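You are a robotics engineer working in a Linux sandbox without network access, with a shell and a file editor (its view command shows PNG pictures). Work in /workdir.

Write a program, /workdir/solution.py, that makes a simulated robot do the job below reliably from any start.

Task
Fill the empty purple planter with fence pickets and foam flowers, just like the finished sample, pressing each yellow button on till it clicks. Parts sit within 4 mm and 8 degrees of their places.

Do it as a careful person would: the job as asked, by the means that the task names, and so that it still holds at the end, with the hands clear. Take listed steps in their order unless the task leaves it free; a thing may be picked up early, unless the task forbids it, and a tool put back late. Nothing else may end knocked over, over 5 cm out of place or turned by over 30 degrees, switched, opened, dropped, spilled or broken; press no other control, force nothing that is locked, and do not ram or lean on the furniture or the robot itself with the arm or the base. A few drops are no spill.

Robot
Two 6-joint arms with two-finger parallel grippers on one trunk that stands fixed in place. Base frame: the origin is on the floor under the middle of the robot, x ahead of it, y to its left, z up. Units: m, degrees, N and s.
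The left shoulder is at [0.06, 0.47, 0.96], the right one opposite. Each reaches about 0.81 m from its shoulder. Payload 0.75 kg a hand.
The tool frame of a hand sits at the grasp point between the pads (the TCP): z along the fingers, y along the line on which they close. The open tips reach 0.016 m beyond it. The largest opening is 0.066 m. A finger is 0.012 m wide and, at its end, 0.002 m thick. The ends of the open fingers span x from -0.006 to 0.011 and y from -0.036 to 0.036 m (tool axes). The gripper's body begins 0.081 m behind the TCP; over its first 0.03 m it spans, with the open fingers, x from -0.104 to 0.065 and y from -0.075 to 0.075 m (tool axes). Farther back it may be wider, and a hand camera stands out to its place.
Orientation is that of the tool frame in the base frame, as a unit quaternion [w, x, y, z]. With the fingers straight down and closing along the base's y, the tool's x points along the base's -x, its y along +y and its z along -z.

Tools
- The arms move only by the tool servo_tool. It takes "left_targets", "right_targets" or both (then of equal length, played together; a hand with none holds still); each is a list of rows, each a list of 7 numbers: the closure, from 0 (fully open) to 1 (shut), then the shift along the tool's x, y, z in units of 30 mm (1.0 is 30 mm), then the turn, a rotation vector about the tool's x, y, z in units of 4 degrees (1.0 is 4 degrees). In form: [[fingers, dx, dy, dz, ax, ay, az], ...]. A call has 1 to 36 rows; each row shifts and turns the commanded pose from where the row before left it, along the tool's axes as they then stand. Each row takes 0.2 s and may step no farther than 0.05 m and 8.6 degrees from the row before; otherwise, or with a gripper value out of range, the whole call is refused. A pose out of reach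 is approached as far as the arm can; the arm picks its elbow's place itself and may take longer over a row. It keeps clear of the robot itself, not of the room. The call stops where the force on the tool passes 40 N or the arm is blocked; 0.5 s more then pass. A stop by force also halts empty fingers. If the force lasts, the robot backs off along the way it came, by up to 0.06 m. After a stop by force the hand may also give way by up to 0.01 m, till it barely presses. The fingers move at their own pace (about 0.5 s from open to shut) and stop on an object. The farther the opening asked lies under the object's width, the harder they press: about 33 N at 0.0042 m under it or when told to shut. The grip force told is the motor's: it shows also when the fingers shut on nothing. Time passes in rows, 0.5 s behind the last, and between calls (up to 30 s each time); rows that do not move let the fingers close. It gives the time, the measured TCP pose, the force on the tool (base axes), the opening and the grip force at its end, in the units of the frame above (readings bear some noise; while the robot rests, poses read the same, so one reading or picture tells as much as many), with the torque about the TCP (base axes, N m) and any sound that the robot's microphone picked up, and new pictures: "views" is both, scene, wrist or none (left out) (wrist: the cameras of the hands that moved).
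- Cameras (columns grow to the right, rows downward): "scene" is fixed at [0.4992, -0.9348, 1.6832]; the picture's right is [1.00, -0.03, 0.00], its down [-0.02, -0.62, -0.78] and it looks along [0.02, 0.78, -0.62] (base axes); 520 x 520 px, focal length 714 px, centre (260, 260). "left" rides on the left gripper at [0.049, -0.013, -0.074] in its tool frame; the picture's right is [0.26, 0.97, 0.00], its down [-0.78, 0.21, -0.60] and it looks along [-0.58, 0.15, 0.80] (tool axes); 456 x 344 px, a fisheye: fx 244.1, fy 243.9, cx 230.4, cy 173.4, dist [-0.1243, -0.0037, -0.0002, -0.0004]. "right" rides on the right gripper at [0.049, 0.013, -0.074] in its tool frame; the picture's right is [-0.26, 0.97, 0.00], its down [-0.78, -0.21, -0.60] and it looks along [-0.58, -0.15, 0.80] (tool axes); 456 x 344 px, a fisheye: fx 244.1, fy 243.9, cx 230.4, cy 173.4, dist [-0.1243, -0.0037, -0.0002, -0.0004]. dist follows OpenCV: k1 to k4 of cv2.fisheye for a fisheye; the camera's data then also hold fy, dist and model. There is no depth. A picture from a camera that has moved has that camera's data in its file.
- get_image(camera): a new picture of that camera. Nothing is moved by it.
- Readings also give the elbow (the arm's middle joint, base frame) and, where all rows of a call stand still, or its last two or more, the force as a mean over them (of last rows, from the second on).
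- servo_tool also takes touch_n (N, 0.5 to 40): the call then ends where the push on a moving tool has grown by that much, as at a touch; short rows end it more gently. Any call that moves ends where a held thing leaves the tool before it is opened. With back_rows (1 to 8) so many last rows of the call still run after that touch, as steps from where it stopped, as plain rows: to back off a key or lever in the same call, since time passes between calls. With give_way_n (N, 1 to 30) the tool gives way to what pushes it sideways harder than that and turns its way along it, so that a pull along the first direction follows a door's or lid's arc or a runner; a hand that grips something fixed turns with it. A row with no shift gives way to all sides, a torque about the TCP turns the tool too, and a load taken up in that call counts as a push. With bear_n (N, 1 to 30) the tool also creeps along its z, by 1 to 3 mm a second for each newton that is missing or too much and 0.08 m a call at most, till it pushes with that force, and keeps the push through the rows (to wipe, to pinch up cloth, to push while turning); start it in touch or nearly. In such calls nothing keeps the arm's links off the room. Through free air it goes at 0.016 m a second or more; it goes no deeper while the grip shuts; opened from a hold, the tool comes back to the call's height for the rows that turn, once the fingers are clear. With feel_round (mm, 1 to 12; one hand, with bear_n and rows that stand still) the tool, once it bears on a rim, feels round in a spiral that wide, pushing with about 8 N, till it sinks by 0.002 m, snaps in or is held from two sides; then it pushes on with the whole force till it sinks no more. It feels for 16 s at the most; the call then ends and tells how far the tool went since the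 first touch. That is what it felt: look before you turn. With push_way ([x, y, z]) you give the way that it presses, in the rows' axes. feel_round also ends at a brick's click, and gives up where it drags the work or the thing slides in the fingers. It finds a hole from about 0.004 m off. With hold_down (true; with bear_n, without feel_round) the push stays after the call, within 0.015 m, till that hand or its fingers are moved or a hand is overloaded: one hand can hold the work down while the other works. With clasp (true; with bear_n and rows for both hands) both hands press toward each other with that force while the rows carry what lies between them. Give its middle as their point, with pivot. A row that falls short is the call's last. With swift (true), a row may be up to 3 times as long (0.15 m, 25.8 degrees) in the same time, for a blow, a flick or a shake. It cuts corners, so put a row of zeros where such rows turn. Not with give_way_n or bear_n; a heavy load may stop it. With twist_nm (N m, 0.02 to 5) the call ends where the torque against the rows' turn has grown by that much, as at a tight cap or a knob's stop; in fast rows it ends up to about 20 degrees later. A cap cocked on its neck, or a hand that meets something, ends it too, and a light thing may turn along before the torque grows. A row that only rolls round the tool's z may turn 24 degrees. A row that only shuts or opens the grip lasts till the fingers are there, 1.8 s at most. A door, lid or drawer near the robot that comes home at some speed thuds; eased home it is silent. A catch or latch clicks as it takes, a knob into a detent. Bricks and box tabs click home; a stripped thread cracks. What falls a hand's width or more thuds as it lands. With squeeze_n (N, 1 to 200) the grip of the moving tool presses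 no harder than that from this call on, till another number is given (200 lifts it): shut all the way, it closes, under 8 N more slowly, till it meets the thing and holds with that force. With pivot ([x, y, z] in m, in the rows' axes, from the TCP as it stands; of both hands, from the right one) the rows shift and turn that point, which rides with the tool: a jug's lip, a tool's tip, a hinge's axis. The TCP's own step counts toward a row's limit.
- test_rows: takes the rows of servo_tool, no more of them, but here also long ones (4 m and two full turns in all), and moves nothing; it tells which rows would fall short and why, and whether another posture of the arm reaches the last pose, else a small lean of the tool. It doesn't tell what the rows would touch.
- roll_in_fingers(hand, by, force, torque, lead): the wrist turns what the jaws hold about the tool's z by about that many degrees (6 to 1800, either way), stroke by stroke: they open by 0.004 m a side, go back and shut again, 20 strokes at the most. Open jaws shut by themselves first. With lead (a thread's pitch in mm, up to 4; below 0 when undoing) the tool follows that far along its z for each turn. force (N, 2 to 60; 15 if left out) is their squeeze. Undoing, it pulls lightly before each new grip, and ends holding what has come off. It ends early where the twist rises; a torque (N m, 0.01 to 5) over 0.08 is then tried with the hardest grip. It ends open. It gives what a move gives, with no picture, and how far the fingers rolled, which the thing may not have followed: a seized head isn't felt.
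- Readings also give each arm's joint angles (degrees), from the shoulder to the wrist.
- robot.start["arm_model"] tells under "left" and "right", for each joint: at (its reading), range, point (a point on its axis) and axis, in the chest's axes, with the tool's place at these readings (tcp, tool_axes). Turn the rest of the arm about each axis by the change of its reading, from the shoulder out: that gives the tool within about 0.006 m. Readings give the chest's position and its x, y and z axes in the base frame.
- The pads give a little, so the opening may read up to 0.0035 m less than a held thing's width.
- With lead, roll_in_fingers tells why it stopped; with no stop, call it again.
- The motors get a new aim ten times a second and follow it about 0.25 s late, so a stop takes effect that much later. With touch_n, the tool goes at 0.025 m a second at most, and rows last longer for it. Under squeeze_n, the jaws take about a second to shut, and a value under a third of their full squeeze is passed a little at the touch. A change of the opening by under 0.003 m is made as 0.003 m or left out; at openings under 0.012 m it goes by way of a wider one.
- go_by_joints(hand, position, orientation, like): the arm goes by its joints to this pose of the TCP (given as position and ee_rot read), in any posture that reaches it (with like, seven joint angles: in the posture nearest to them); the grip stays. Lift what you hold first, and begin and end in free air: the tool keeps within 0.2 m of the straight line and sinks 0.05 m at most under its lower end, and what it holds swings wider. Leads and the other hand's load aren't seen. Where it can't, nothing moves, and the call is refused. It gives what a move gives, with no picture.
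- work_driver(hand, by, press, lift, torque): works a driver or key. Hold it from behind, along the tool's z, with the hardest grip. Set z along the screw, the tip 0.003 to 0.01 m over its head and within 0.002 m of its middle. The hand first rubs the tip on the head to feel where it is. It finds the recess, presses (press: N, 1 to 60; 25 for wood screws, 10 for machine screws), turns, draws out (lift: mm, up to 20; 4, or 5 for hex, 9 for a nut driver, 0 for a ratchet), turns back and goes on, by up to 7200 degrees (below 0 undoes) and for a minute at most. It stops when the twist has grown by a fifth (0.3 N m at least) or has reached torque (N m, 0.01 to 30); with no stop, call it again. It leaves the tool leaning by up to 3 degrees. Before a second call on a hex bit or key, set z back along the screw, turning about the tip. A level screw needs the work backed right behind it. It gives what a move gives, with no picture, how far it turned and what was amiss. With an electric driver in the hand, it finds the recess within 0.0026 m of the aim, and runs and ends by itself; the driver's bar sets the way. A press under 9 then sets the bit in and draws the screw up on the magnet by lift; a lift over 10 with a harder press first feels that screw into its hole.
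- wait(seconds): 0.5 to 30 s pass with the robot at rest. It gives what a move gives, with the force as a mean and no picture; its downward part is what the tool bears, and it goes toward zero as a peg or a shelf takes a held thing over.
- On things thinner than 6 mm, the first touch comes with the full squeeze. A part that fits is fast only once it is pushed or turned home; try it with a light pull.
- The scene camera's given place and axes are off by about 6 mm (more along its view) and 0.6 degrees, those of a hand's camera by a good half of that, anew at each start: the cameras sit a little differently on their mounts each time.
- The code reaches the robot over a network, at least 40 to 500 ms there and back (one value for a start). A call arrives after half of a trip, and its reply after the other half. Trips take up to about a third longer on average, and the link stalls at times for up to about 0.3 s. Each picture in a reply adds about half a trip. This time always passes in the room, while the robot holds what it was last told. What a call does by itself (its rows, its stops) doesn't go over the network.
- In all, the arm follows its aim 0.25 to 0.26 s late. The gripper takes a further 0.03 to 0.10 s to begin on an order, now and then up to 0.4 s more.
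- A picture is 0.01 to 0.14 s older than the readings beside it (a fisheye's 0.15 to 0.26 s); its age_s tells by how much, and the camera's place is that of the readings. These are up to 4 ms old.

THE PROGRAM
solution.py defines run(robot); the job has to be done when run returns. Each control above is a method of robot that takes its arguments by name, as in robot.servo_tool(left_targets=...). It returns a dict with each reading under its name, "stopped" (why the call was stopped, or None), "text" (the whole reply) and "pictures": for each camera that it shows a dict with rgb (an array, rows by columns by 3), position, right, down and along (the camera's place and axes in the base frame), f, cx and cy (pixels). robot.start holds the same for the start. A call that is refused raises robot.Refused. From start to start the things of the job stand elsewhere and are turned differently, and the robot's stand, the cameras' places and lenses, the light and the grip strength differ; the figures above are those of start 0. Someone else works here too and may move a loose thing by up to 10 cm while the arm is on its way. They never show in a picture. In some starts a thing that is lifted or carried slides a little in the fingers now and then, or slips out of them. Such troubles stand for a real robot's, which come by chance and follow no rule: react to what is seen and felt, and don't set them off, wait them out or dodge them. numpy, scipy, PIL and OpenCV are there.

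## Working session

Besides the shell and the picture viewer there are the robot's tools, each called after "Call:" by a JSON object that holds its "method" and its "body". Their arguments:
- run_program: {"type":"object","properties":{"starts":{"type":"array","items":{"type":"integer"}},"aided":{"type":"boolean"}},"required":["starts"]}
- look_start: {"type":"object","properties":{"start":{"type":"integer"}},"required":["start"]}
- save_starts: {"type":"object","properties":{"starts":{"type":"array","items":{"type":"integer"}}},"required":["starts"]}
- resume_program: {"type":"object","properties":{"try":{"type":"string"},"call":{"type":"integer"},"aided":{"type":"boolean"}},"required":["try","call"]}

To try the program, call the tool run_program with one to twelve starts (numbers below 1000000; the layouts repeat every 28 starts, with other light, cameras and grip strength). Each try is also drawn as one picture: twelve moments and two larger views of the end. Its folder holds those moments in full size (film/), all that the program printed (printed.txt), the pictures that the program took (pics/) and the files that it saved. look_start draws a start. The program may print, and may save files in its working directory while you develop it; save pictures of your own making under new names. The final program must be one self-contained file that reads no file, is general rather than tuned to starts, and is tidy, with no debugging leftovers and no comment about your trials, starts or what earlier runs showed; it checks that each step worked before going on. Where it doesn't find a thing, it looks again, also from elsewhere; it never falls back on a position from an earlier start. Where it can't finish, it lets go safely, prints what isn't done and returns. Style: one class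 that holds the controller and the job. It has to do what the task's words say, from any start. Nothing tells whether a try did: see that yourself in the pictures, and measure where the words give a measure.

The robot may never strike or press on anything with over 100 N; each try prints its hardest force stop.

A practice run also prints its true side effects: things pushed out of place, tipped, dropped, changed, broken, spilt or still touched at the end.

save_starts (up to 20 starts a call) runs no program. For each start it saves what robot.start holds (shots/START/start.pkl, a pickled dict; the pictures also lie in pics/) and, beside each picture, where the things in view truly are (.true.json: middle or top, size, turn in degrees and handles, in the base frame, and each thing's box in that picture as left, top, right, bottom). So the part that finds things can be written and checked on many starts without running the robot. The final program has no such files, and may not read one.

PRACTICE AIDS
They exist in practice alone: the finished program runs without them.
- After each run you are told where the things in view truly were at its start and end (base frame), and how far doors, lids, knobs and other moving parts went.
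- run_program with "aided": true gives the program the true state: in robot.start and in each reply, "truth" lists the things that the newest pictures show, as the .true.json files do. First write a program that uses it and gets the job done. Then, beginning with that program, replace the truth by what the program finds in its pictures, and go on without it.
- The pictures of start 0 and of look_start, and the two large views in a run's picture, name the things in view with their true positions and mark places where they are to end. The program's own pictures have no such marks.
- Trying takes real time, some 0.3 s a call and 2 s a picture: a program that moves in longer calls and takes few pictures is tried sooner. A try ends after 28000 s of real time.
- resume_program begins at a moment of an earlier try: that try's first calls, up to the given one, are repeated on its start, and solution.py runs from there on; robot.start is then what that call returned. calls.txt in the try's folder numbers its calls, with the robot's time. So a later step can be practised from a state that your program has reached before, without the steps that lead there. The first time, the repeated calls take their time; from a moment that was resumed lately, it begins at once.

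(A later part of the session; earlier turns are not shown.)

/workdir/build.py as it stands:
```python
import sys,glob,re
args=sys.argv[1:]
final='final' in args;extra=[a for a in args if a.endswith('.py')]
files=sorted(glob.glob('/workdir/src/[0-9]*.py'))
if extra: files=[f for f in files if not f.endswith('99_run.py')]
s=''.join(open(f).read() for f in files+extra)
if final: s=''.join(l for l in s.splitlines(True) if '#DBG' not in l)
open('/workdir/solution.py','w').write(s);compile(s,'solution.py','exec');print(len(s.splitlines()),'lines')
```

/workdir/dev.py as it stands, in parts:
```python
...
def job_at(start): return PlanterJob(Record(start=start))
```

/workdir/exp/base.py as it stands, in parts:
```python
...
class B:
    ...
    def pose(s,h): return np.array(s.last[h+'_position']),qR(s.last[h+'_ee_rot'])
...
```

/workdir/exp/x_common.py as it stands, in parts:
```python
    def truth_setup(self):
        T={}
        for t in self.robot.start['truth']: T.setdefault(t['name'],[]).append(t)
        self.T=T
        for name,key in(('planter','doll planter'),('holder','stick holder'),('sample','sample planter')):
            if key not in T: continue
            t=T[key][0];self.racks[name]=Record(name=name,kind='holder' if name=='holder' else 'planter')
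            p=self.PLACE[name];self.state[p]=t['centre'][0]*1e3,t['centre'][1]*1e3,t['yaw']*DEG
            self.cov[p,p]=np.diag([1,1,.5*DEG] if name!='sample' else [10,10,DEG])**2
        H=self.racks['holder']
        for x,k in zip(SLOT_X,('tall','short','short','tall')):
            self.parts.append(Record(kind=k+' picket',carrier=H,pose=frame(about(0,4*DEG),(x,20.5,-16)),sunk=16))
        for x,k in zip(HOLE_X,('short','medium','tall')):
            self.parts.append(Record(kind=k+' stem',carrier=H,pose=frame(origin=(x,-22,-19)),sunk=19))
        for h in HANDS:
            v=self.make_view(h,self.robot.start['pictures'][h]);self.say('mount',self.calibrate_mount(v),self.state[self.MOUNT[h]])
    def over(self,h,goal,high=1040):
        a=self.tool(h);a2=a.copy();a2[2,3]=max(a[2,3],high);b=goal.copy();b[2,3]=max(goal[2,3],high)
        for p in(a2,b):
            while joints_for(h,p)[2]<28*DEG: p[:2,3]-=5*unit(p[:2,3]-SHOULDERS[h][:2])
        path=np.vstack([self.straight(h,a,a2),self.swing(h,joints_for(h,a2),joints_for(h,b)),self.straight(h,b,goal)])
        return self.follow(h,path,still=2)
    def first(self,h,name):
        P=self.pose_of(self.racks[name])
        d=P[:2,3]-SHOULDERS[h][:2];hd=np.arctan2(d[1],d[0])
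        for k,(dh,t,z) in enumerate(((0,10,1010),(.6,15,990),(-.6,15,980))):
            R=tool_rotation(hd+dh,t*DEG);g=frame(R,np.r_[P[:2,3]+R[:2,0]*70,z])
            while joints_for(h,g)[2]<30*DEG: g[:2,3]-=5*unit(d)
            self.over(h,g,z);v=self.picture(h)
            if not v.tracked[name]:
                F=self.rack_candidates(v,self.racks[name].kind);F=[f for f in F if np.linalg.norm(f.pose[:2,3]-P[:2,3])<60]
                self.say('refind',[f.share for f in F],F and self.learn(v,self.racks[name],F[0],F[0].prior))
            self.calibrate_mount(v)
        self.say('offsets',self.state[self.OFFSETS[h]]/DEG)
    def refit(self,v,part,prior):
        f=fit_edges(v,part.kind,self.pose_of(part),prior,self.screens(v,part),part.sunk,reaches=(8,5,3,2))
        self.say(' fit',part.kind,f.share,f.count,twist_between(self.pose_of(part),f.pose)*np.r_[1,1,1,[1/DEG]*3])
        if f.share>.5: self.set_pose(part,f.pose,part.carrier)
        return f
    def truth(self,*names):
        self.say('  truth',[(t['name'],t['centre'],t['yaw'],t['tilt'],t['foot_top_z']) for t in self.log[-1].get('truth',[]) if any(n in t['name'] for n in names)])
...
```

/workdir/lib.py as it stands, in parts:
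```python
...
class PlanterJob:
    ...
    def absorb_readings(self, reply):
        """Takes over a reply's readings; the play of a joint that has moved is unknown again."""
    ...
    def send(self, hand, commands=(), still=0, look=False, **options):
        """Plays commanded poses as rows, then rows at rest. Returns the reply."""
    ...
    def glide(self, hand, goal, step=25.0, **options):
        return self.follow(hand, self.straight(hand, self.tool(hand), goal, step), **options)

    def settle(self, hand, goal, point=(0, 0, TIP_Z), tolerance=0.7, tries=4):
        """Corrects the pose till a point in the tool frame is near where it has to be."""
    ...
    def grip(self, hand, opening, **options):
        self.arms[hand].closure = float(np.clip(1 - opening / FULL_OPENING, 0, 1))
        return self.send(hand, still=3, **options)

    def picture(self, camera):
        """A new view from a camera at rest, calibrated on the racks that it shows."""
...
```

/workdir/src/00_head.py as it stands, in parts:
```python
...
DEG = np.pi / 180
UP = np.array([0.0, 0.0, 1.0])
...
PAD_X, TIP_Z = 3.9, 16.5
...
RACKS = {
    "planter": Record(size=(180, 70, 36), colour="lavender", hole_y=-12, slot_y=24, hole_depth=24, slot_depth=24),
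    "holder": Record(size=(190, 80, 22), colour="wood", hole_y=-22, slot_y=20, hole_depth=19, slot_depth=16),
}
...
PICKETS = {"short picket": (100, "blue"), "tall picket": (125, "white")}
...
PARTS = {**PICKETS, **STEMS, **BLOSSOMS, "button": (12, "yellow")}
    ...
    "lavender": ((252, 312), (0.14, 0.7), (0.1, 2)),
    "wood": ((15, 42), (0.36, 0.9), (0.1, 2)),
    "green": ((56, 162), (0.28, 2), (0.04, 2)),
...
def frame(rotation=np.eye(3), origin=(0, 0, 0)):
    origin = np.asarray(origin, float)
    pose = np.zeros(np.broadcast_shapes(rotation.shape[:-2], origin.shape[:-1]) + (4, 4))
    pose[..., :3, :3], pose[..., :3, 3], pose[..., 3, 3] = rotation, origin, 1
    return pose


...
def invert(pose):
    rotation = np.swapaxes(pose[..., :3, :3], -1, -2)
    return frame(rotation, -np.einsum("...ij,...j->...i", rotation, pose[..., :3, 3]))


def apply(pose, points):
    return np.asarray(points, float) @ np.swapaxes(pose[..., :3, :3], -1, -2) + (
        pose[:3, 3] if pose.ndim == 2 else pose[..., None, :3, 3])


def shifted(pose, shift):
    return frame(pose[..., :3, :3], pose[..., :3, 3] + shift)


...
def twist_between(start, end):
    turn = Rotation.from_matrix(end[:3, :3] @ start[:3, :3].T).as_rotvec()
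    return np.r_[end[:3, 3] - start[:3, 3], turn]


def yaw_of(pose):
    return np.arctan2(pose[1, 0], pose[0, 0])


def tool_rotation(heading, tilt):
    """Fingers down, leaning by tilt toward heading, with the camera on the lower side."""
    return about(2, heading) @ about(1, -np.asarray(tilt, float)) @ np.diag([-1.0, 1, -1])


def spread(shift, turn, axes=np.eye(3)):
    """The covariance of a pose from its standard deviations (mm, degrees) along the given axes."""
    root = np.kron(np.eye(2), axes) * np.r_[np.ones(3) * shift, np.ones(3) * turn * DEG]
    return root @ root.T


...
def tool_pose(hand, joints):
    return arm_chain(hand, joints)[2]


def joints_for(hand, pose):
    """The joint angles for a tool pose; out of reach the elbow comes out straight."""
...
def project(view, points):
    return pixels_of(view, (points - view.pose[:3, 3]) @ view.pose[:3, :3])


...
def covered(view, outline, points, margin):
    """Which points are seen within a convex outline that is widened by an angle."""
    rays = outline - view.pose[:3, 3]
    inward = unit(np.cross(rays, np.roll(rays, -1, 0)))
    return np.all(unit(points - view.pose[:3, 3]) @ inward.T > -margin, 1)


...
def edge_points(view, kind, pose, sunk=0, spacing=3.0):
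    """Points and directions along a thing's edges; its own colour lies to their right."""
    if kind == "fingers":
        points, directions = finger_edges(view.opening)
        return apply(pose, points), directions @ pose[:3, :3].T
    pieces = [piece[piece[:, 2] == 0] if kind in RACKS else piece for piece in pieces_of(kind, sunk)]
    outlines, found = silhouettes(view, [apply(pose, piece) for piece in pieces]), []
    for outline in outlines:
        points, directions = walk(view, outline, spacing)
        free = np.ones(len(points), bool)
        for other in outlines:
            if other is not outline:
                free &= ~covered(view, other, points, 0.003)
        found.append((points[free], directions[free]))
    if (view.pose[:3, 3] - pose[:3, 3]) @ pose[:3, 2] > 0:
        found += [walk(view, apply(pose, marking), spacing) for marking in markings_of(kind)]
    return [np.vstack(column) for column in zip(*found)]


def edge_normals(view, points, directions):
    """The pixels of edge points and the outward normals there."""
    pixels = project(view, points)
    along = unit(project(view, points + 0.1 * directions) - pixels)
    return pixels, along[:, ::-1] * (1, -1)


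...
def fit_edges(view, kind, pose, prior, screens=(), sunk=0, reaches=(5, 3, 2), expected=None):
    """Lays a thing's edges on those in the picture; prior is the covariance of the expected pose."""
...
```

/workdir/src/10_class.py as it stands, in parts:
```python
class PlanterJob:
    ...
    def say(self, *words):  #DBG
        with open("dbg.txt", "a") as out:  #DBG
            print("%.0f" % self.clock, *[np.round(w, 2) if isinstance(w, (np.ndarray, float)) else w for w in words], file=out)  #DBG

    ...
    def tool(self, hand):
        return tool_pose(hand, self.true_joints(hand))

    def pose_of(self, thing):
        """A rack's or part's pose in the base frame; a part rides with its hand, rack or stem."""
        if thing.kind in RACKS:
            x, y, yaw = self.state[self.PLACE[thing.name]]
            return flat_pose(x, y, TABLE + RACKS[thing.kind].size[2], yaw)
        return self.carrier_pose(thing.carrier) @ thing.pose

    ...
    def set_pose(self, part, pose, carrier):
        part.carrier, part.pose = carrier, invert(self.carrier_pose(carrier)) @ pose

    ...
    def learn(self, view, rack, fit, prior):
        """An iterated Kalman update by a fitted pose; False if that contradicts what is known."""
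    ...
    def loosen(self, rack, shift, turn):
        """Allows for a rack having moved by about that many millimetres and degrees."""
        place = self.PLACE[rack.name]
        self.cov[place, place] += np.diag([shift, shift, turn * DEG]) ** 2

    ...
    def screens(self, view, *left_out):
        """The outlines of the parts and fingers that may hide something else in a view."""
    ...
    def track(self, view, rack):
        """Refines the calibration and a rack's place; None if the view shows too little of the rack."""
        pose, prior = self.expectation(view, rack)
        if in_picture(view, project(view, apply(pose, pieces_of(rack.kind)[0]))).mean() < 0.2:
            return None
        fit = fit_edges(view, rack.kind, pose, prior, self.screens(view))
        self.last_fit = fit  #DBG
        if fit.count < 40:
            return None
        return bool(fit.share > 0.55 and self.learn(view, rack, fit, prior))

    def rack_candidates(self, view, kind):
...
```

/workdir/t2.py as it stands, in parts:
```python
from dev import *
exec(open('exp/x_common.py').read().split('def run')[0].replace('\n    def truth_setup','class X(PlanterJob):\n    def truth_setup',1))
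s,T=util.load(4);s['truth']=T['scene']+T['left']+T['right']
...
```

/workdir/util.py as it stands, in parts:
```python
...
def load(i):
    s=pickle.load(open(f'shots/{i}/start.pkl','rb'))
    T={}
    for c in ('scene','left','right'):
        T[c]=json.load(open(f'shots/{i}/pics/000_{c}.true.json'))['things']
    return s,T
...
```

View /workdir/v/a.png

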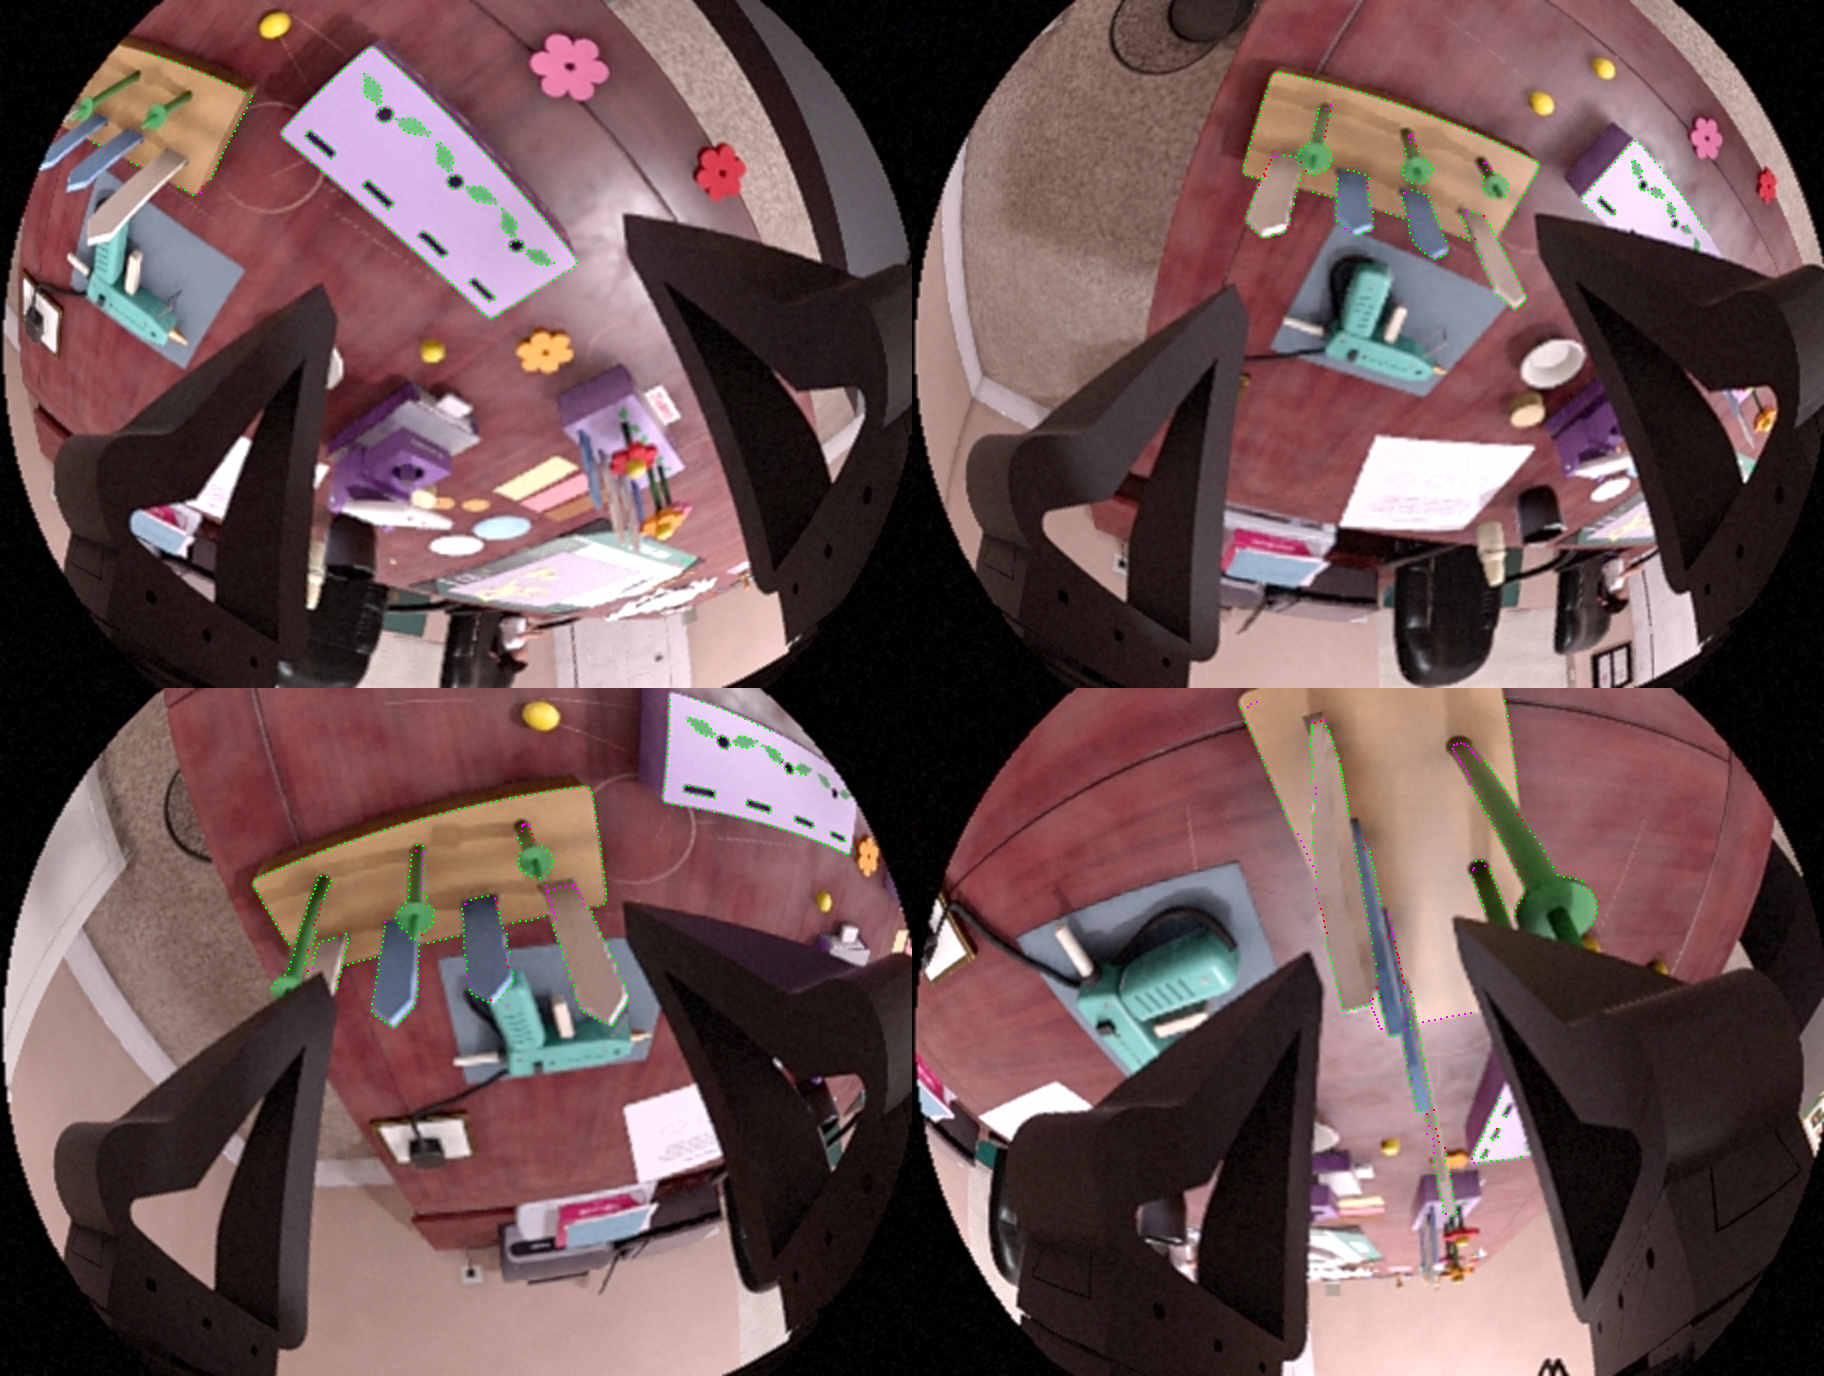

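```bash
cd /workdir; python3 - <<'EOF'
s=open('src/00_head.py').read()
s=s.replace('''                free &= ~covered(view, other, points, 0.003)
''','''                free &= ~covered(view, other, points, 0.003)
        if kind in RACKS:  # the two edges of a narrow side face can't be told apart
            pixels, normals = edge_normals(view, points, directions)
            side = np.sum((project(view, points - RACKS[kind].size[2] * UP) - pixels) * normals, 1)
            free &= (side < 0.5) | (side > 8)
''')
s=s.replace('"wood": ((15, 42), (0.36, 0.9), (0.1, 2))','"wood": ((15, 42), (0.2, 0.9), (0.1, 2))')
open('src/00_head.py','w').write(s)
s=open('src/10_class.py').read()
s=s.replace('''        fit = fit_edges(view, rack.kind, pose, prior, self.screens(view))
        self.last_fit = fit  #DBG
        if fit.count < 40:
            return None
        return bool(fit.share > 0.55 and self.learn(view, rack, fit, prior))
''','''        fit = fit_edges(view, rack.kind, pose, prior, self.screens(view), reaches=(7, 4, 3, 2))
        self.last_fit = fit  #DBG
        if fit.count < 50:
            return None
        if fit.share < 0.75:
            return False
        if self.learn(view, rack, fit, prior):
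            return True
        self.loosen(rack, 4, 2)
        return self.learn(view, rack, fit, prior)
''')
open('src/10_class.py','w').write(s)
s=open('exp/x_common.py').read()
s=s.replace('''            self.over(h,g,z);v=self.picture(h)
            if not v.tracked[name]:''','''            self.over(h,g,z)
            if k==0 and name=='planter':
                R,self.racks=self.racks,{};v=self.picture(h);self.racks=R;v.tracked={name:False}
            else: v=self.picture(h)
            if not v.tracked[name]:''').replace("F and self.learn(","F and F[0].share>.85 and self.learn(")
s=s.replace("if key not in T: continue","if key not in T or name=='sample': continue")
open('exp/x_common.py','w').write(s)
EOF
cat > exp/x1.py <<'EOF'
def transfer(j,h,part,target,tilt,below,heading_pick,heading_place,width,feel=True,off=(0,0)):
    L=PARTS[part.kind][0]
    def G(P,heading):
        if part.kind in PICKETS: a=min(np.array((0,np.pi))+(width>10)*np.pi/2,key=lambda a:-np.cos(yaw_of(P)+a-heading))
        else: a=heading-yaw_of(P)
        R=tool_rotation(a,tilt*DEG);return frame(R,np.array([0,0,L-below])-R@[PAD_X,0,9])
    g=G(j.pose_of(part),heading_pick)
    j.arms[h].closure=1-(width+14)/66
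    pre=lambda:shifted(j.pose_of(part)@g,(0,0,below+12))
    j.say('=====',part.kind,'q',joints_for(h,pre())/DEG)
    j.over(h,pre());v=j.picture(h);j.refit(v,part,spread((.7,.7,.3),(3,3,3)))
    j.settle(h,pre());v=j.picture(h);j.refit(v,part,spread((.7,.7,.3),(3,3,3)))
    goal=j.pose_of(part)@g
    j.glide(h,goal,10,still=1);j.settle(h,goal);v=j.picture(h)
    j.grip(h,0);j.say('opening',j.arms[h].opening,j.arms[h].force)
    j.set_pose(part,j.pose_of(part),h);j.say('inhand',twist_between(invert(g),part.pose)*np.r_[1,1,1,[1/DEG]*3]);part.pose=invert(g);part.sunk=0
    j.glide(h,shifted(j.tool(h),j.pose_of(part)[:3,2]*35),8,still=2);j.say('opening',j.arms[h].opening,j.arms[h].force)
    v=j.picture(h);j.truth(part.kind)
    rack=j.racks['planter']
    def aim(z):
        P=j.pose_of(rack)@frame(origin=(*np.add(target,off),z));return P@G(P,heading_place)@invert(g)@invert(part.pose)
    j.over(h,aim(15));j.say('q',j.arms[h].joints/DEG)
    for k in range(2):
        v=j.picture(h);f=j.refit(v,part,spread((3,1,1),(1,3,1),j.tool(h)[:3,:3]))
        j.glide(h,aim(6),8,still=1);j.settle(h,aim(6),part.pose[:3,3])
    v=j.picture(h);j.picture('scene');j.truth(part.kind.split()[1],'doll')
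    foot=lambda:apply(invert(j.pose_of(rack)),j.pose_of(part)[:3,3])-(*target,0)
    j.say('foot',foot(),j.arms[h].force)
    for z in(3,1,-1,-3,-5):
        j.glide(h,aim(z),2,learn=False,still=2);j.say('foot',z,foot(),j.arms[h].force)
    v=j.picture(h);j.refit(v,part,spread((3,1,1),(1,3,1),j.tool(h)[:3,:3]))
    if foot()[2]>-2.5:
        way=j.tool(h)[:3,:3].T@[0,0,-1]
        j.send(h,still=4,bear_n=5,feel_round=4,push_way=way.tolist());j.say('foot',foot(),j.arms[h].force,'cmd',twist_between(tool_pose(h,j.arms[h].joints),j.arms[h].command))
        v=j.picture(h);j.refit(v,part,spread((3,1,1),(1,3,1),j.tool(h)[:3,:3]))
    else:
        for z in(-10,-15,-20,-23,-26,-29):
            j.glide(h,aim(z),3,learn=False,still=2);j.say('foot',z,foot(),j.arms[h].force)
    v=j.picture(h);j.truth(part.kind.split()[1],'doll')
    j.grip(h,width+14);j.set_pose(part,j.pose_of(rack)@frame(origin=(*target,-24)),rack);part.sunk=24
    j.glide(h,shifted(j.tool(h),(0,0,below+15)),10,still=1);v=j.picture(h);j.refit(v,part,spread((.7,.7,3),(3,3,3)));j.truth(part.kind.split()[1],'doll')
def experiment(j):
    j.truth_setup();h='right'
    j.over('left',frame(tool_rotation(0,0),(300,480,1080)))
    j.first(h,'planter');j.first(h,'holder')
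    transfer(j,h,j.parts[3],(22.5,24),20,22,np.pi/2,np.pi/2,4)
    transfer(j,h,j.parts[2],(67.5,24),20,22,0,0,20)
    transfer(j,h,j.parts[6],(0,-12),30,45,.5,.5,8)
    transfer(j,h,j.parts[5],(55,-12),0,5,.2,.2,4)
EOF
python3 build.py exp/x_common.py exp/x1.py
```

```text
864 lines
```

Call:
{"method": "run_program", "body": {"starts": [4], "aided": true}}

```text
start 4: the program ran to its end; ended at 282 s after 192 calls; force stops 0; side effects: fb stem is still touched; picture: runs/009_start4/film.png
truly, at the start (base frame, m): doll planter middle [0.386, 0.08, 0.778], turned -95.0 degrees; short fence picket middle [0.481, -0.157, 0.816], turned -83.0 degrees; tall fence picket middle [0.485, -0.202, 0.828], turned -83.0 degrees; tall fence picket middle [0.469, -0.068, 0.828], turned -83.0 degrees; short fence picket middle [0.475, -0.113, 0.816], turned -83.0 degrees; medium flower stem middle [0.439, -0.14, 0.81], turned -83.0 degrees; foam blossom middle [0.281, 0.08, 0.764], turned 162.0 degrees; tall flower stem middle [0.446, -0.194, 0.823], turned -83.0 degrees; foam blossom middle [0.438, 0.245, 0.764], turned 155.0 degrees; short flower stem middle [0.433, -0.085, 0.799], turned -83.0 degrees; foam blossom middle [0.239, 0.204, 0.764], turned 71.0 degrees; flower button middle [0.311, -0.043, 0.766], turned -44.0 degrees; flower button middle [0.499, 0.181, 0.766], turned 103.0 degrees; flower button middle [0.371, -0.066, 0.766], turned 89.0 degrees; stick holder middle [0.461, -0.137, 0.771], turned -83.0 degrees; sample planter middle [0.437, 0.4, 0.829], turned -97.0 degrees
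truly, at the end (base frame, m): doll planter middle [0.386, 0.08, 0.778], turned -95.0 degrees; short fence picket middle [0.467, -0.007, 0.762], turned -107.0 degrees; tall fence picket middle [0.409, 0.056, 0.835], turned -95.0 degrees; tall fence picket middle [0.467, -0.07, 0.828], turned -85.0 degrees; short fence picket middle [0.473, -0.115, 0.816], turned -85.0 degrees; medium flower stem middle [0.373, 0.029, 0.819], turned -84.0 degrees; foam blossom middle [0.281, 0.08, 0.764], turned 162.0 degrees; tall flower stem middle [0.438, 0.092, 0.791], turned -96.0 degrees; foam blossom middle [0.438, 0.245, 0.764], turned 155.0 degrees; short flower stem middle [0.431, -0.086, 0.799], turned -85.0 degrees; foam blossom middle [0.239, 0.204, 0.764], turned 71.0 degrees; flower button middle [0.311, -0.043, 0.766], turned -44.0 degrees; flower button middle [0.499, 0.181, 0.766], turned 103.0 degrees; flower button middle [0.371, -0.066, 0.766], turned 89.0 degrees; stick holder middle [0.458, -0.139, 0.771], turned -85.0 degrees; glue dish middle [0.57, 0.105, 0.771], turned -90.0 degrees
truly, parts that move: glue gun trigger slides from 0 (shut) to 10 (open) mm: -0 at the start, -0 to -0 on the way, -0 at the end; punch catch drawer slides from 0 (shut) to 62 (open) mm: 0 at the start, 0 to 0 on the way, 0 at the end
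```

```bash
cd /workdir; cat runs/009_start4/printed.txt | tail -5; grep -v "settle\|track.*None" runs/009_start4/dbg.txt | cut -c1-330 | head -150
```

```text
0 mount True [ 0.7  -0.2  -3.59 -0.01 -0.   -0.  ]
0 mount True [ 1.48 -2.39  0.02 -0.   -0.    0.  ]
7 refind [np.float64(1.0)] True
10   track right planter True 1.0 232 1.7 [ 1.73  0.27  0.75  0.1  -0.16 -0.18]
14   track right planter True 1.0 265 2.23 [-1.47 -0.32 -1.59  0.03  0.18  0.13]
14 offsets [-0.11  0.07 -0.27 -0.35  0.81 -2.02]
18   track right planter True 0.89 94 1.32 [ 0.98  0.6   2.16  0.45  0.06 -0.09]
18 refind [np.float64(0.7272727272727273)] False
21 refind [np.float64(0.3434343434343434)] False
25   track right planter True 0.99 108 0.92 [-0.95 -0.52  0.8   0.27 -0.03  0.04]
25 refind [np.float64(0.6585365853658537)] False
25 offsets [-0.03  0.07 -0.22 -0.47  0.82 -2.02]
25 ===== tall picket q [ 25.48  25.08  85.72  20.42  60.5  -81.  ]
32   track right holder False 0.64 77  [0. 0. 0. 0. 0. 0.]
32  fit tall picket 0.78 65 [-0.76  0.29 -0.01  1.72  0.41 -0.84]
36   track right holder False 0.68 72  [0. 0. 0. 0. 0. 0.]
36  fit tall picket 0.87 69 [ 0.03 -0.01  0.   -0.67 -0.02 -0.31]
42   track right holder True 0.84 55 1.84 [ 0.49 -1.76  0.57 -0.09 -0.04 -0.47]
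44 opening 3.0 [14.4   6.97 -0.35]
44 inhand [ 0.67  1.04 -0.28 -0.08  0.19  0.47]
46 opening 3.0 [ 5.05  2.44 -5.47]
46   truth []
51 q [ 53.42  51.85  36.1   10.6   74.22 -30.8 ]
51   track right planter True 0.98 184 1.91 [ 0.18 -1.02 -0.   -0.34 -0.11 -0.1 ]
51  fit tall picket 0.45 85 [ 0.76 -0.01  0.51  3.27 -1.83  3.07]
57   track right planter True 1.0 171 0.45 [ 0.08 -0.3  -0.02  0.01 -0.39 -0.05]
57  fit tall picket 0.79 77 [ 0.11 -0.06 -0.28  0.93 -0.48 -0.55]
62   track right planter True 1.0 171 1.16 [-0.25 -0.06  0.14 -0.2  -0.42 -0.08]
62   track scene planter True 0.98 133 2.08 [ 7.93  0.09  7.32 -0.    0.81  0.38]
62   truth [('doll planter', [0.386, 0.08, 0.778], -95.0, 0, [0.76, 0.796]), ('short fence picket', [0.48, -0.158, 0.816], -83.0, 4, [0.766, 0.866]), ('tall fence picket', [0.408, 0.057, 0.867], -94.0, 2, [0.804, 0.93]), ('tall fence picket', [0.469, -0.068, 0.828], -83.0, 4, [0.766, 0.891]), ('short fence picket', [0.475, -0.11
62 foot [-0.1   0.05 10.07] [20.2 27.   2.5]
65 foot 3 [ 0.8  -0.61  4.32] [-11.63 -15.68  -0.95]
66 foot 1 [-0.06 -0.   -0.47] [18.81 24.06  2.18]
68 foot -1 [-0.21 -0.02 -1.87] [18.66 25.06  1.45]
69 foot -3 [-0.13 -0.27 -5.61] [20.25 26.46  1.54]
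70 foot -5 [-0.52 -0.04 -5.27] [11.26 14.7  -0.62]
70   track right planter True 1.0 173 2.01 [ 0.24 -0.34 -0.06 -0.04 -0.61 -0.05]
70  fit tall picket 0.88 78 [ 0.37  0.03 -0.24  0.1  -0.17 -0.11]
72 foot -10 [ -0.22  -0.43 -12.51] [-13.11 -16.66  -0.96]
73 foot -15 [ -0.     0.07 -17.58] [16.59 21.62  0.25]
74 foot -20 [ -0.26   0.55 -19.35] [17.49 22.99  1.03]
76 foot -23 [ -0.36   0.95 -22.27] [16.89 22.03  2.07]
77 foot -26 [ -0.67   1.62 -22.47] [ 1.03 -0.78  8.45]
79 foot -29 [ -3.28   1.41 -22.75] [ 9.05  9.49 12.82]
79   track right planter True 1.0 178 2.53 [ 0.23 -0.33  0.02  0.12 -0.83 -0.12]
79   truth [('doll planter', [0.386, 0.08, 0.778], -95.0, 0, [0.76, 0.796]), ('short fence picket', [0.48, -0.158, 0.816], -83.0, 4, [0.766, 0.866]), ('tall fence picket', [0.409, 0.058, 0.835], -94.0, 3, [0.772, 0.898]), ('tall fence picket', [0.469, -0.068, 0.828], -83.0, 4, [0.766, 0.891]), ('short fence picket', [0.475, -0.1
83   track right planter True 0.95 175 0.96 [-0.33 -0.06  0.25 -0.16 -0.34 -0.04]
83  fit tall picket 0.48 60 [-1.21  0.58 -0.65  1.69  0.02 -4.47]
83   truth [('doll planter', [0.386, 0.08, 0.778], -95.0, 0, [0.76, 0.796]), ('short fence picket', [0.48, -0.158, 0.816], -83.0, 4, [0.766, 0.866]), ('tall fence picket', [0.409, 0.056, 0.835], -95.0, 1, [0.772, 0.897]), ('tall fence picket', [0.469, -0.068, 0.828], -83.0, 4, [0.766, 0.891]), ('short fence picket', [0.475, -0.1
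83 ===== short picket q [ 41.84  25.87  90.59 -19.28  45.19  46.61]
89   track right holder True 0.97 65 5.22 [-1.35 -1.13 -0.25  0.29 -0.02 -0.34]
89  fit short picket 0.76 71 [-0.53 -0.06 -0.05  0.03 -0.69  0.82]
93   track right holder True 0.98 65 1.32 [-0.51 -0.06  0.2   0.13 -0.2  -0.15]
93  fit short picket 0.83 72 [-0.02  0.13 -0.03  0.1   0.05  0.25]
99   track right holder True 1.0 73 1.18 [-0.48 -0.2  -0.38  0.15 -0.17 -0.11]
100 opening 18.9 [ 3.82  1.86 16.24]
100 inhand [ 3.05 -0.01  2.44 -0.07  0.59 -0.53]
103 opening 18.9 [ 0.77 -0.01 -8.02]
103   track right holder True 0.96 70 1.82 [-2.86 -1.65  0.21  0.36 -0.02 -1.34]
103   truth []
108 q [ 60.22  47.18  50.   -18.2   74.7   71.4 ]
108   track right planter True 1.0 123 0.54 [ 0.16 -0.18 -0.61 -0.12 -0.01  0.01]
108   track right holder True 0.97 60 1.32 [-0.29  0.36 -0.33  0.04 -0.33 -0.12]
108  fit short picket 0.79 84 [ 3.79  0.07  0.58 -0.41 -3.78 -0.07]
113   track right planter True 1.0 149 0.31 [ 0.   -0.05 -0.17 -0.15 -0.06 -0.03]
113  fit short picket 0.78 81 [ 1.43 -0.39 -1.35 -0.54 -1.92  0.48]
119   track right planter True 0.97 155 0.21 [ 0.04  0.02 -0.22 -0.1  -0.03 -0.01]
119   track scene planter True 0.98 124 0.67 [ 3.18  3.6   3.09 -0.08  0.32  0.05]
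119   truth [('doll planter', [0.386, 0.08, 0.778], -95.0, 0, [0.76, 0.796]), ('short fence picket', [0.408, 0.012, 0.854], -95.0, 2, [0.804, 0.904]), ('tall fence picket', [0.409, 0.056, 0.835], -95.0, 1, [0.772, 0.897]), ('tall fence picket', [0.468, -0.07, 0.828], -85.0, 5, [0.766, 0.891]), ('short fence picket', [0.473, -0.1
119 foot [-1.76  2.24  9.55] [-14.5 -22.6  -2.5]
121 foot 3 [ 0.95 -1.64  1.95] [15.97 24.85  0.2 ]
122 foot 1 [ 0.57 -1.57  1.84] [14.92 23.53  0.3 ]
124 foot -1 [-0.31  0.4   1.4 ] [11.02 17.77 12.18]
126 foot -3 [-0.43  0.35  1.45] [-1.35 -3.23  5.68]
127 foot -5 [-3.28  0.79  1.11] [10.17 16.04 13.76]
127   track right planter True 0.96 170 0.42 [-0.02  0.05 -0.4   0.02 -0.09 -0.04]
127  fit short picket 0.8 83 [-2.23 -0.29 -1.76  0.02  1.76  0.26]
145    >> the right tool went since the first touch: [0.0062, 0.0011, -0.0051]
145 foot [-3.48  4.89 -5.74] [-1.5  -4.2   9.67] cmd [-1.029e+01 -4.630e+00 -9.000e+00 -1.000e-02  2.000e-02  0.000e+00]
145   track right planter True 0.92 145 0.49 [-0.03  0.03 -0.4  -0.06 -0.09  0.06]
145  fit short picket 0.82 91 [-5.9  -0.92  3.24 -0.2   6.   -0.07]
145   track right planter True 1.0 133 0.36 [ 0.04  0.04 -0.12 -0.07 -0.08  0.05]
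145   truth [('doll planter', [0.386, 0.08, 0.778], -95.0, 0, [0.76, 0.796]), ('short fence picket', [0.409, 0.013, 0.845], -93.0, 8, [0.796, 0.895]), ('tall fence picket', [0.409, 0.056, 0.835], -95.0, 1, [0.772, 0.897]), ('tall fence picket', [0.468, -0.07, 0.828], -85.0, 5, [0.766, 0.891]), ('short fence picket', [0.473, -0.1
149   track right planter True 1.0 129 0.51 [ 0.12  0.12 -0.02 -0.21 -0.1  -0.05]
149  fit short picket 0.21 53 [ 0.13  0.34 -0.5   0.26 -0.01 -1.18]
149   truth [('doll planter', [0.386, 0.08, 0.778], -95.0, 0, [0.76, 0.796]), ('short fence picket', [0.467, -0.007, 0.762], -107.0, 90, [0.76, 0.764]), ('tall fence picket', [0.409, 0.056, 0.835], -95.0, 1, [0.772, 0.897]), ('tall fence picket', [0.468, -0.07, 0.828], -85.0, 5, [0.766, 0.891]), ('short fence picket', [0.473, -0
149 ===== tall stem q [ 37.75  11.4  111.86  -9.9   27.4   16.71]
154   track right holder True 0.99 72 2.5 [ 0.51 -0.53  0.83  0.08 -0.02 -0.13]
154  fit tall stem 0.82 85 [ 0.27 -0.53 -0.11  0.29 -0.65 -0.14]
159   track right holder True 1.0 67 0.87 [-0.01 -0.14  0.71  0.04  0.05 -0.04]
159  fit tall stem 0.84 82 [-0.01 -0.07 -0.14 -0.09  0.07 -0.03]
166   track right holder True 0.99 146 1.75 [-0.26 -0.35  0.77 -0.14  0.13 -0.12]
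167 opening 6.7 [-1.79  0.04  4.41]
167 inhand [-5.33 -0.39 -2.08  0.27 -0.83 -0.14]
169 opening 6.7 [-0.44 -0.29 -8.59]
169   track right holder True 1.0 129 2.66 [-0.19 -0.49  0.68 -0.06 -0.01  0.21]
169   truth []
176 q [ 65.43  46.45  54.03 -20.99  56.44  47.12]
176   track right planter True 1.0 287 2.6 [-0.02 -0.25 -1.    0.01 -0.22  0.06]
176  fit tall stem 0.45 122 [ 6.81  3.03 -0.4  -2.59  5.79 -0.12]
181   track right planter True 0.99 318 2.44 [ 0.08 -0.24 -0.6  -0.01 -0.24  0.05]
181  fit tall stem 0.46 114 [ 5.14  2.53  0.25 -0.43  1.17  0.02]
187   track right planter True 1.0 305 1.54 [ 0.15  0.12  0.1   0.07 -0.25  0.01]
187   track scene planter True 0.95 110 0.36 [ 2.04  2.3   1.96 -0.15  0.21  0.15]
187   truth [('doll planter', [0.386, 0.08, 0.778], -95.0, 0, [0.76, 0.796]), ('medium flower stem', [0.436, -0.141, 0.81], -85.0, 0, [0.763, 0.858]), ('tall flower stem', [0.38, 0.086, 0.869], -85.0, 1, [0.808, 0.929]), ('short flower stem', [0.431, -0.086, 0.799], -85.0, 0, [0.763, 0.836])]
187 foot [-3.47  3.03  8.03] [-0.3  1.3 -2.5]
189 foot 3 [-6.89  1.72  7.85] [ 5.53 11.45 -0.08]
191 foot 1 [-3.39  1.7   7.3 ] [ 0.13  0.96 -0.66]
193 foot -1 [-5.11  1.97 -4.8 ] [ 0.29 -1.48  4.57]
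195 foot -3 [-5.09  0.93 -4.66] [ 9.54 20.83 -0.55]
197 foot -5 [-5.34  2.7  -4.88] [ 6.61 16.82 -0.51]
197   track right planter True 1.0 329 1.74 [ 0.39 -0.04 -0.47  0.03 -0.18  0.06]
197  fit tall stem 0.46 112 [ 6.11  2.95  0.96  0.9  -2.03  0.01]
199 foot -10 [-6.55  3.38 -4.59] [ 5.77 12.29  1.04]
201 foot -15 [-10.2    1.61  -4.69] [ 7.8  17.73  3.74]
203 foot -20 [-13.45   6.06  -5.14] [ 1.06  4.64 13.42]
205 foot -23 [-13.69   7.16  -6.99] [ 6.77 15.57 15.05]
208 foot -26 [-16.2   10.73  -7.37] [ 5.43 10.69 14.65]
211 foot -29 [-14.36   8.6   -7.79] [ 7.99 17.27 16.64]
211   track right planter True 0.99 329 1.51 [ 0.   -0.28 -0.63  0.03 -0.09  0.  ]
211   truth [('doll planter', [0.386, 0.08, 0.778], -95.0, 0, [0.76, 0.796]), ('medium flower stem', [0.436, -0.141, 0.81], -85.0, 0, [0.763, 0.858]), ('tall flower stem', [0.383, 0.093, 0.856], -75.0, 5, [0.795, 0.916]), ('short flower stem', [0.431, -0.086, 0.799], -85.0, 0, [0.763, 0.836])]
212    >> heard: thud
215   track right planter True 0.99 278 1.52 [-0.02  0.05 -0.58  0.02 -0.18  0.08]
215  fit tall stem 0.07 85 [-0.09 -0.08 -3.21  1.57 -3.81  0.15]
215   truth [('doll planter', [0.386, 0.08, 0.778], -95.0, 0, [0.76, 0.796]), ('medium flower stem', [0.436, -0.141, 0.81], -85.0, 0, [0.763, 0.858]), ('tall flower stem', [0.438, 0.092, 0.791], -97.0, 121, [0.752, 0.83]), ('short flower stem', [0.431, -0.086, 0.799], -85.0, 0, [0.763, 0.836])]
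215 ===== medium stem q [40.95 34.12 74.54  0.   71.34 29.49]
220   track right holder True 1.0 64 0.68 [-0.12  0.04  0.52 -0.04 -0.26  0.03]
220  fit medium stem 0.75 44 [-0.29  0.31 -0.11  0.43 -0.11  0.27]
225   track right holder True 1.0 65 0.44 [-0.19 -0.12  0.25 -0.09 -0.19  0.07]
225  fit medium stem 0.69 45 [-0.08 -0.24 -0.12 -0.12  0.15 -0.18]
231   track right holder True 1.0 62 0.49 [-0.07  0.14  0.32 -0.1  -0.29 -0.02]
232 opening 3.0 [ 1.9   1.42 -0.92]
232 inhand [-0.27 -0.53 -0.02 -0.26 -0.3  -0.35]
234 opening 3.0 [-0.25 -0.27 -7.67]
234   track right holder True 1.0 57 0.74 [ 0.07 -0.01  0.62  0.35 -0.15  0.09]
234   truth []
239    >> right hand out of reach, approached as far as the arm can: row 17 (row 17: the arm is stretched; short by 0.023 m and 1.0 degrees)
239 q [ 5.7630e+01  6.0860e+01  1.4800e+01 -1.0000e-01  1.0343e+02  4.8590e+01]
239   track right planter True 0.95 202 2.08 [-0.06  0.85  0.35 -0.15 -0.27  0.04]
239  fit medium stem 0.28 39 [-0.27 -0.12  0.01 -0.13  0.36 -0.01]
245   track right planter True 0.97 189 0.36 [-0.02  0.18  0.02 -0.03 -0.23  0.01]
245  fit medium stem 0.26 38 [ 0.31 -0.   -0.06 -0.06 -0.01 -0.03]
251   track right planter True 0.97 187 0.54 [-0.19 -0.09  0.22 -0.18 -0.02 -0.03]
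251   track scene planter True 0.95 104 0.3 [ 1.5   1.82  1.51 -0.06  0.24  0.  ]
251   truth [('doll planter', [0.386, 0.08, 0.778], -95.0, 0, [0.76, 0.796]), ('medium flower stem', [0.371, 0.027, 0.853], -87.0, 1, [0.806, 0.901]), ('tall flower stem', [0.438, 0.092, 0.791], -97.0, 121, [0.752, 0.83]), ('short flower stem', [0.431, -0.086, 0.799], -85.0, 0, [0.763, 0.836])]
251 foot [-0.95  0.63  8.95] [6.8 8.  3.8]
253 foot 3 [ 1.   -0.61  2.54] [-11.78 -18.82  -1.63]
254 foot 1 [ 1.18 -0.22 -0.72] [4.38 6.97 4.02]
256 foot -1 [ 0.86  0.34 -0.99] [14.07 21.92  0.3 ]
257 foot -3 [-0.16 -0.53  1.7 ] [ -8.14 -12.33  -0.71]
```

```bash
cd /workdir; cat > an11.py <<'EOF'
from dev import *
run=glob.glob('runs/%s*'%sys.argv[1])[0];L=pickle.load(open(run+'/log.pkl','rb'));t0,t1=float(sys.argv[2]),float(sys.argv[3])
s,_=util.load(int(run.split('start')[1])%28);j=job_at(s);pq=pc=None
f=lambda a:' '.join('%5.2f'%x for x in a)
for o in L:
    if 'view_pose' in o: continue
    j.absorb_readings(o);h=o['hand'];q=j.arms[h].joints/DEG;c=joints_for(h,o['command'])/DEG
    if pq is not None and t0<=o['t']<=t1: print('%5.1f'%o['t'],'dc',f(np.clip(c-pc,-9.99,9.99)),'| dq',f(np.clip(q-pq,-9.99,9.99)),'| e',f(c-q))
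    pq,pc=q,c
EOF
python3 an11.py 009 149 200; python3 show.py 009 100 198 cam=r every=1 n=20 c=5 o=1
```

```text
149.1 dc  0.00  1.55 -9.99 -0.30  9.27 -2.15 | dq  0.58  3.61 -9.99  0.58  9.41 -2.02 | e -0.21 -3.72  6.45 -0.15 -2.57  0.31
154.4 dc -9.99 -9.99  9.99  2.53 -9.99 -9.99 | dq -9.99 -9.99  9.99  1.43 -9.99 -9.99 | e -0.85 -1.23  1.67  0.96  0.16 -1.67
155.8 dc -0.57 -2.87  0.37  0.60  1.31 -1.73 | dq -0.52 -0.98  0.74  1.50  0.51 -2.39 | e -0.90 -3.12  1.29  0.06  0.96 -1.01
156.9 dc -0.14  0.00 -1.39 -1.20  0.42  1.34 | dq -0.36 -0.18 -0.85 -0.29  0.99  0.29 | e -0.68 -2.94  0.76 -0.84  0.39  0.04
157.9 dc  0.47  2.30  1.30 -0.56 -1.07  0.41 | dq  0.30  0.58  0.34 -1.00 -0.89  0.70 | e -0.51 -1.22  1.72 -0.40  0.21 -0.25
159.0 dc -0.41 -2.32  0.00  0.64  1.04 -0.85 | dq -0.22 -0.51  0.29  0.49  0.60 -0.70 | e -0.70 -3.03  1.43 -0.25  0.66 -0.41
161.3 dc  0.41  9.28  3.14 -6.77 -9.99  7.79 | dq  0.36  7.60  2.61 -7.41 -9.59  8.40 | e -0.65 -1.35  1.96  0.38 -0.23 -1.02
162.4 dc -0.52 -2.34  0.21  1.20 -0.17 -1.69 | dq -0.30 -0.45  0.33  1.92 -0.31 -2.40 | e -0.87 -3.24  1.85 -0.34 -0.09 -0.31
163.5 dc  0.37 -0.02 -1.05 -1.13  0.77  1.63 | dq  0.04 -0.10 -0.10 -1.90  0.22  2.30 | e -0.54 -3.15  0.90  0.44  0.46 -0.98
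164.5 dc  0.00 -0.00  0.00  1.19 -0.80 -1.61 | dq  0.24 -0.05 -0.22  0.60 -0.22 -0.90 | e -0.78 -3.10  1.12  1.03 -0.12 -1.68
165.6 dc -0.30  2.30  1.03  0.31  0.77 -0.19 | dq -0.28  0.33  0.39  1.79  0.20 -1.40 | e -0.80 -1.13  1.76 -0.45  0.45 -0.46
167.3 dc  0.00  0.00  0.00  0.00  0.00  0.00 | dq -0.12  0.05  0.02  0.39  0.01 -0.50 | e -0.68 -1.18  1.74 -0.83  0.44  0.04
169.4 dc -0.00 -6.40 -2.65  4.63  5.99 -4.95 | dq  0.00 -4.52 -1.46  3.53  5.61 -3.79 | e -0.68 -3.07  0.55  0.26  0.82 -1.13
175.5 dc  9.99  9.99 -9.99 -9.99  9.99  9.99 | dq  9.99  9.99 -9.99 -9.81  9.99  9.99 | e -0.47 -1.88  3.61 -0.12 -1.32  0.23
177.0 dc  0.63 -1.79  1.64 -0.21 -2.38  1.13 | dq  0.29  0.04  1.40  0.00 -2.13  0.70 | e -0.13 -3.71  3.85 -0.34 -1.58  0.66
178.1 dc  0.07 -0.01  0.13 -0.16 -0.42  0.44 | dq  0.01 -0.02  0.70 -0.38 -0.87  0.61 | e -0.07 -3.70  3.28 -0.12 -1.12  0.49
179.1 dc  0.06 -0.00  0.03  0.55  0.98 -0.75 | dq  0.05 -0.01  0.19  0.65  0.69 -0.61 | e -0.06 -3.69  3.12 -0.22 -0.84  0.35
180.2 dc  0.00 -0.00  0.00 -0.77 -0.98  1.14 | dq  0.06 -0.06  0.00 -0.88 -0.81  1.30 | e -0.12 -3.63  3.12 -0.10 -1.00  0.20
181.2 dc  0.00 -0.00  0.00  0.74  1.08 -1.30 | dq  0.02  0.01  0.01  0.80  0.70 -1.00 | e -0.14 -3.63  3.12 -0.16 -0.62 -0.09
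182.6 dc  0.00  0.01  0.06 -0.74 -0.90  0.93 | dq  0.01 -0.01 -0.19 -0.59 -0.00  0.31 | e -0.14 -3.62  3.37 -0.31 -1.52  0.52
183.6 dc -0.29 -0.00 -0.00  0.55 -0.19  0.00 | dq -0.12 -0.02 -0.00  0.28 -0.59 -0.01 | e -0.31 -3.60  3.37 -0.05 -1.13  0.53
184.7 dc  0.38 -0.00 -0.00 -0.48  0.97  0.00 | dq  0.12 -0.05  0.07 -0.20  0.40  0.00 | e -0.05 -3.55  3.30 -0.33 -0.55  0.53
185.7 dc -0.36 -0.00 -0.00  0.48 -0.75  0.00 | dq -0.07 -0.01 -0.07  0.60  0.09 -0.10 | e -0.35 -3.54  3.36 -0.45 -1.39  0.63
186.8 dc  0.00 -0.00 -0.00 -0.80 -0.12 -0.02 | dq -0.05 -0.04  0.00 -0.79 -0.27  0.10 | e -0.30 -3.51  3.36 -0.47 -1.23  0.51
189.2 dc  0.33  0.16  0.28  0.47 -0.34  0.22 | dq  0.10  0.02  0.11  0.11 -0.71  0.30 | e -0.08 -3.37  3.53 -0.10 -0.87  0.42
191.2 dc  0.00  0.12  0.17 -0.47  0.41  0.13 | dq -0.00 -0.06  0.06 -0.12  0.69  0.01 | e -0.07 -3.19  3.63 -0.45 -1.15  0.55
193.3 dc  0.00  2.38  0.16  0.00 -0.93  0.10 | dq -0.00  1.22 -0.00 -0.20 -1.11  0.19 | e -0.07 -2.03  3.80 -0.25 -0.97  0.45
194.9 dc  0.00 -2.16  0.16  0.20  0.00  0.13 | dq  0.14 -0.13  0.24 -0.20 -0.07  0.29 | e -0.21 -4.06  3.72  0.15 -0.90  0.29
196.6 dc -0.30  0.12  0.15 -0.04 -0.52 -0.54 | dq -0.29 -0.02  0.08  0.42 -0.44 -0.77 | e -0.22 -3.91  3.79 -0.32 -0.99  0.53
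198.7 dc  0.32  0.35  0.38 -0.64 -0.67  1.03 | dq  0.15 -0.06  0.30 -0.74 -0.48  0.86 | e -0.05 -3.51  3.87 -0.22 -1.17  0.69
16
```

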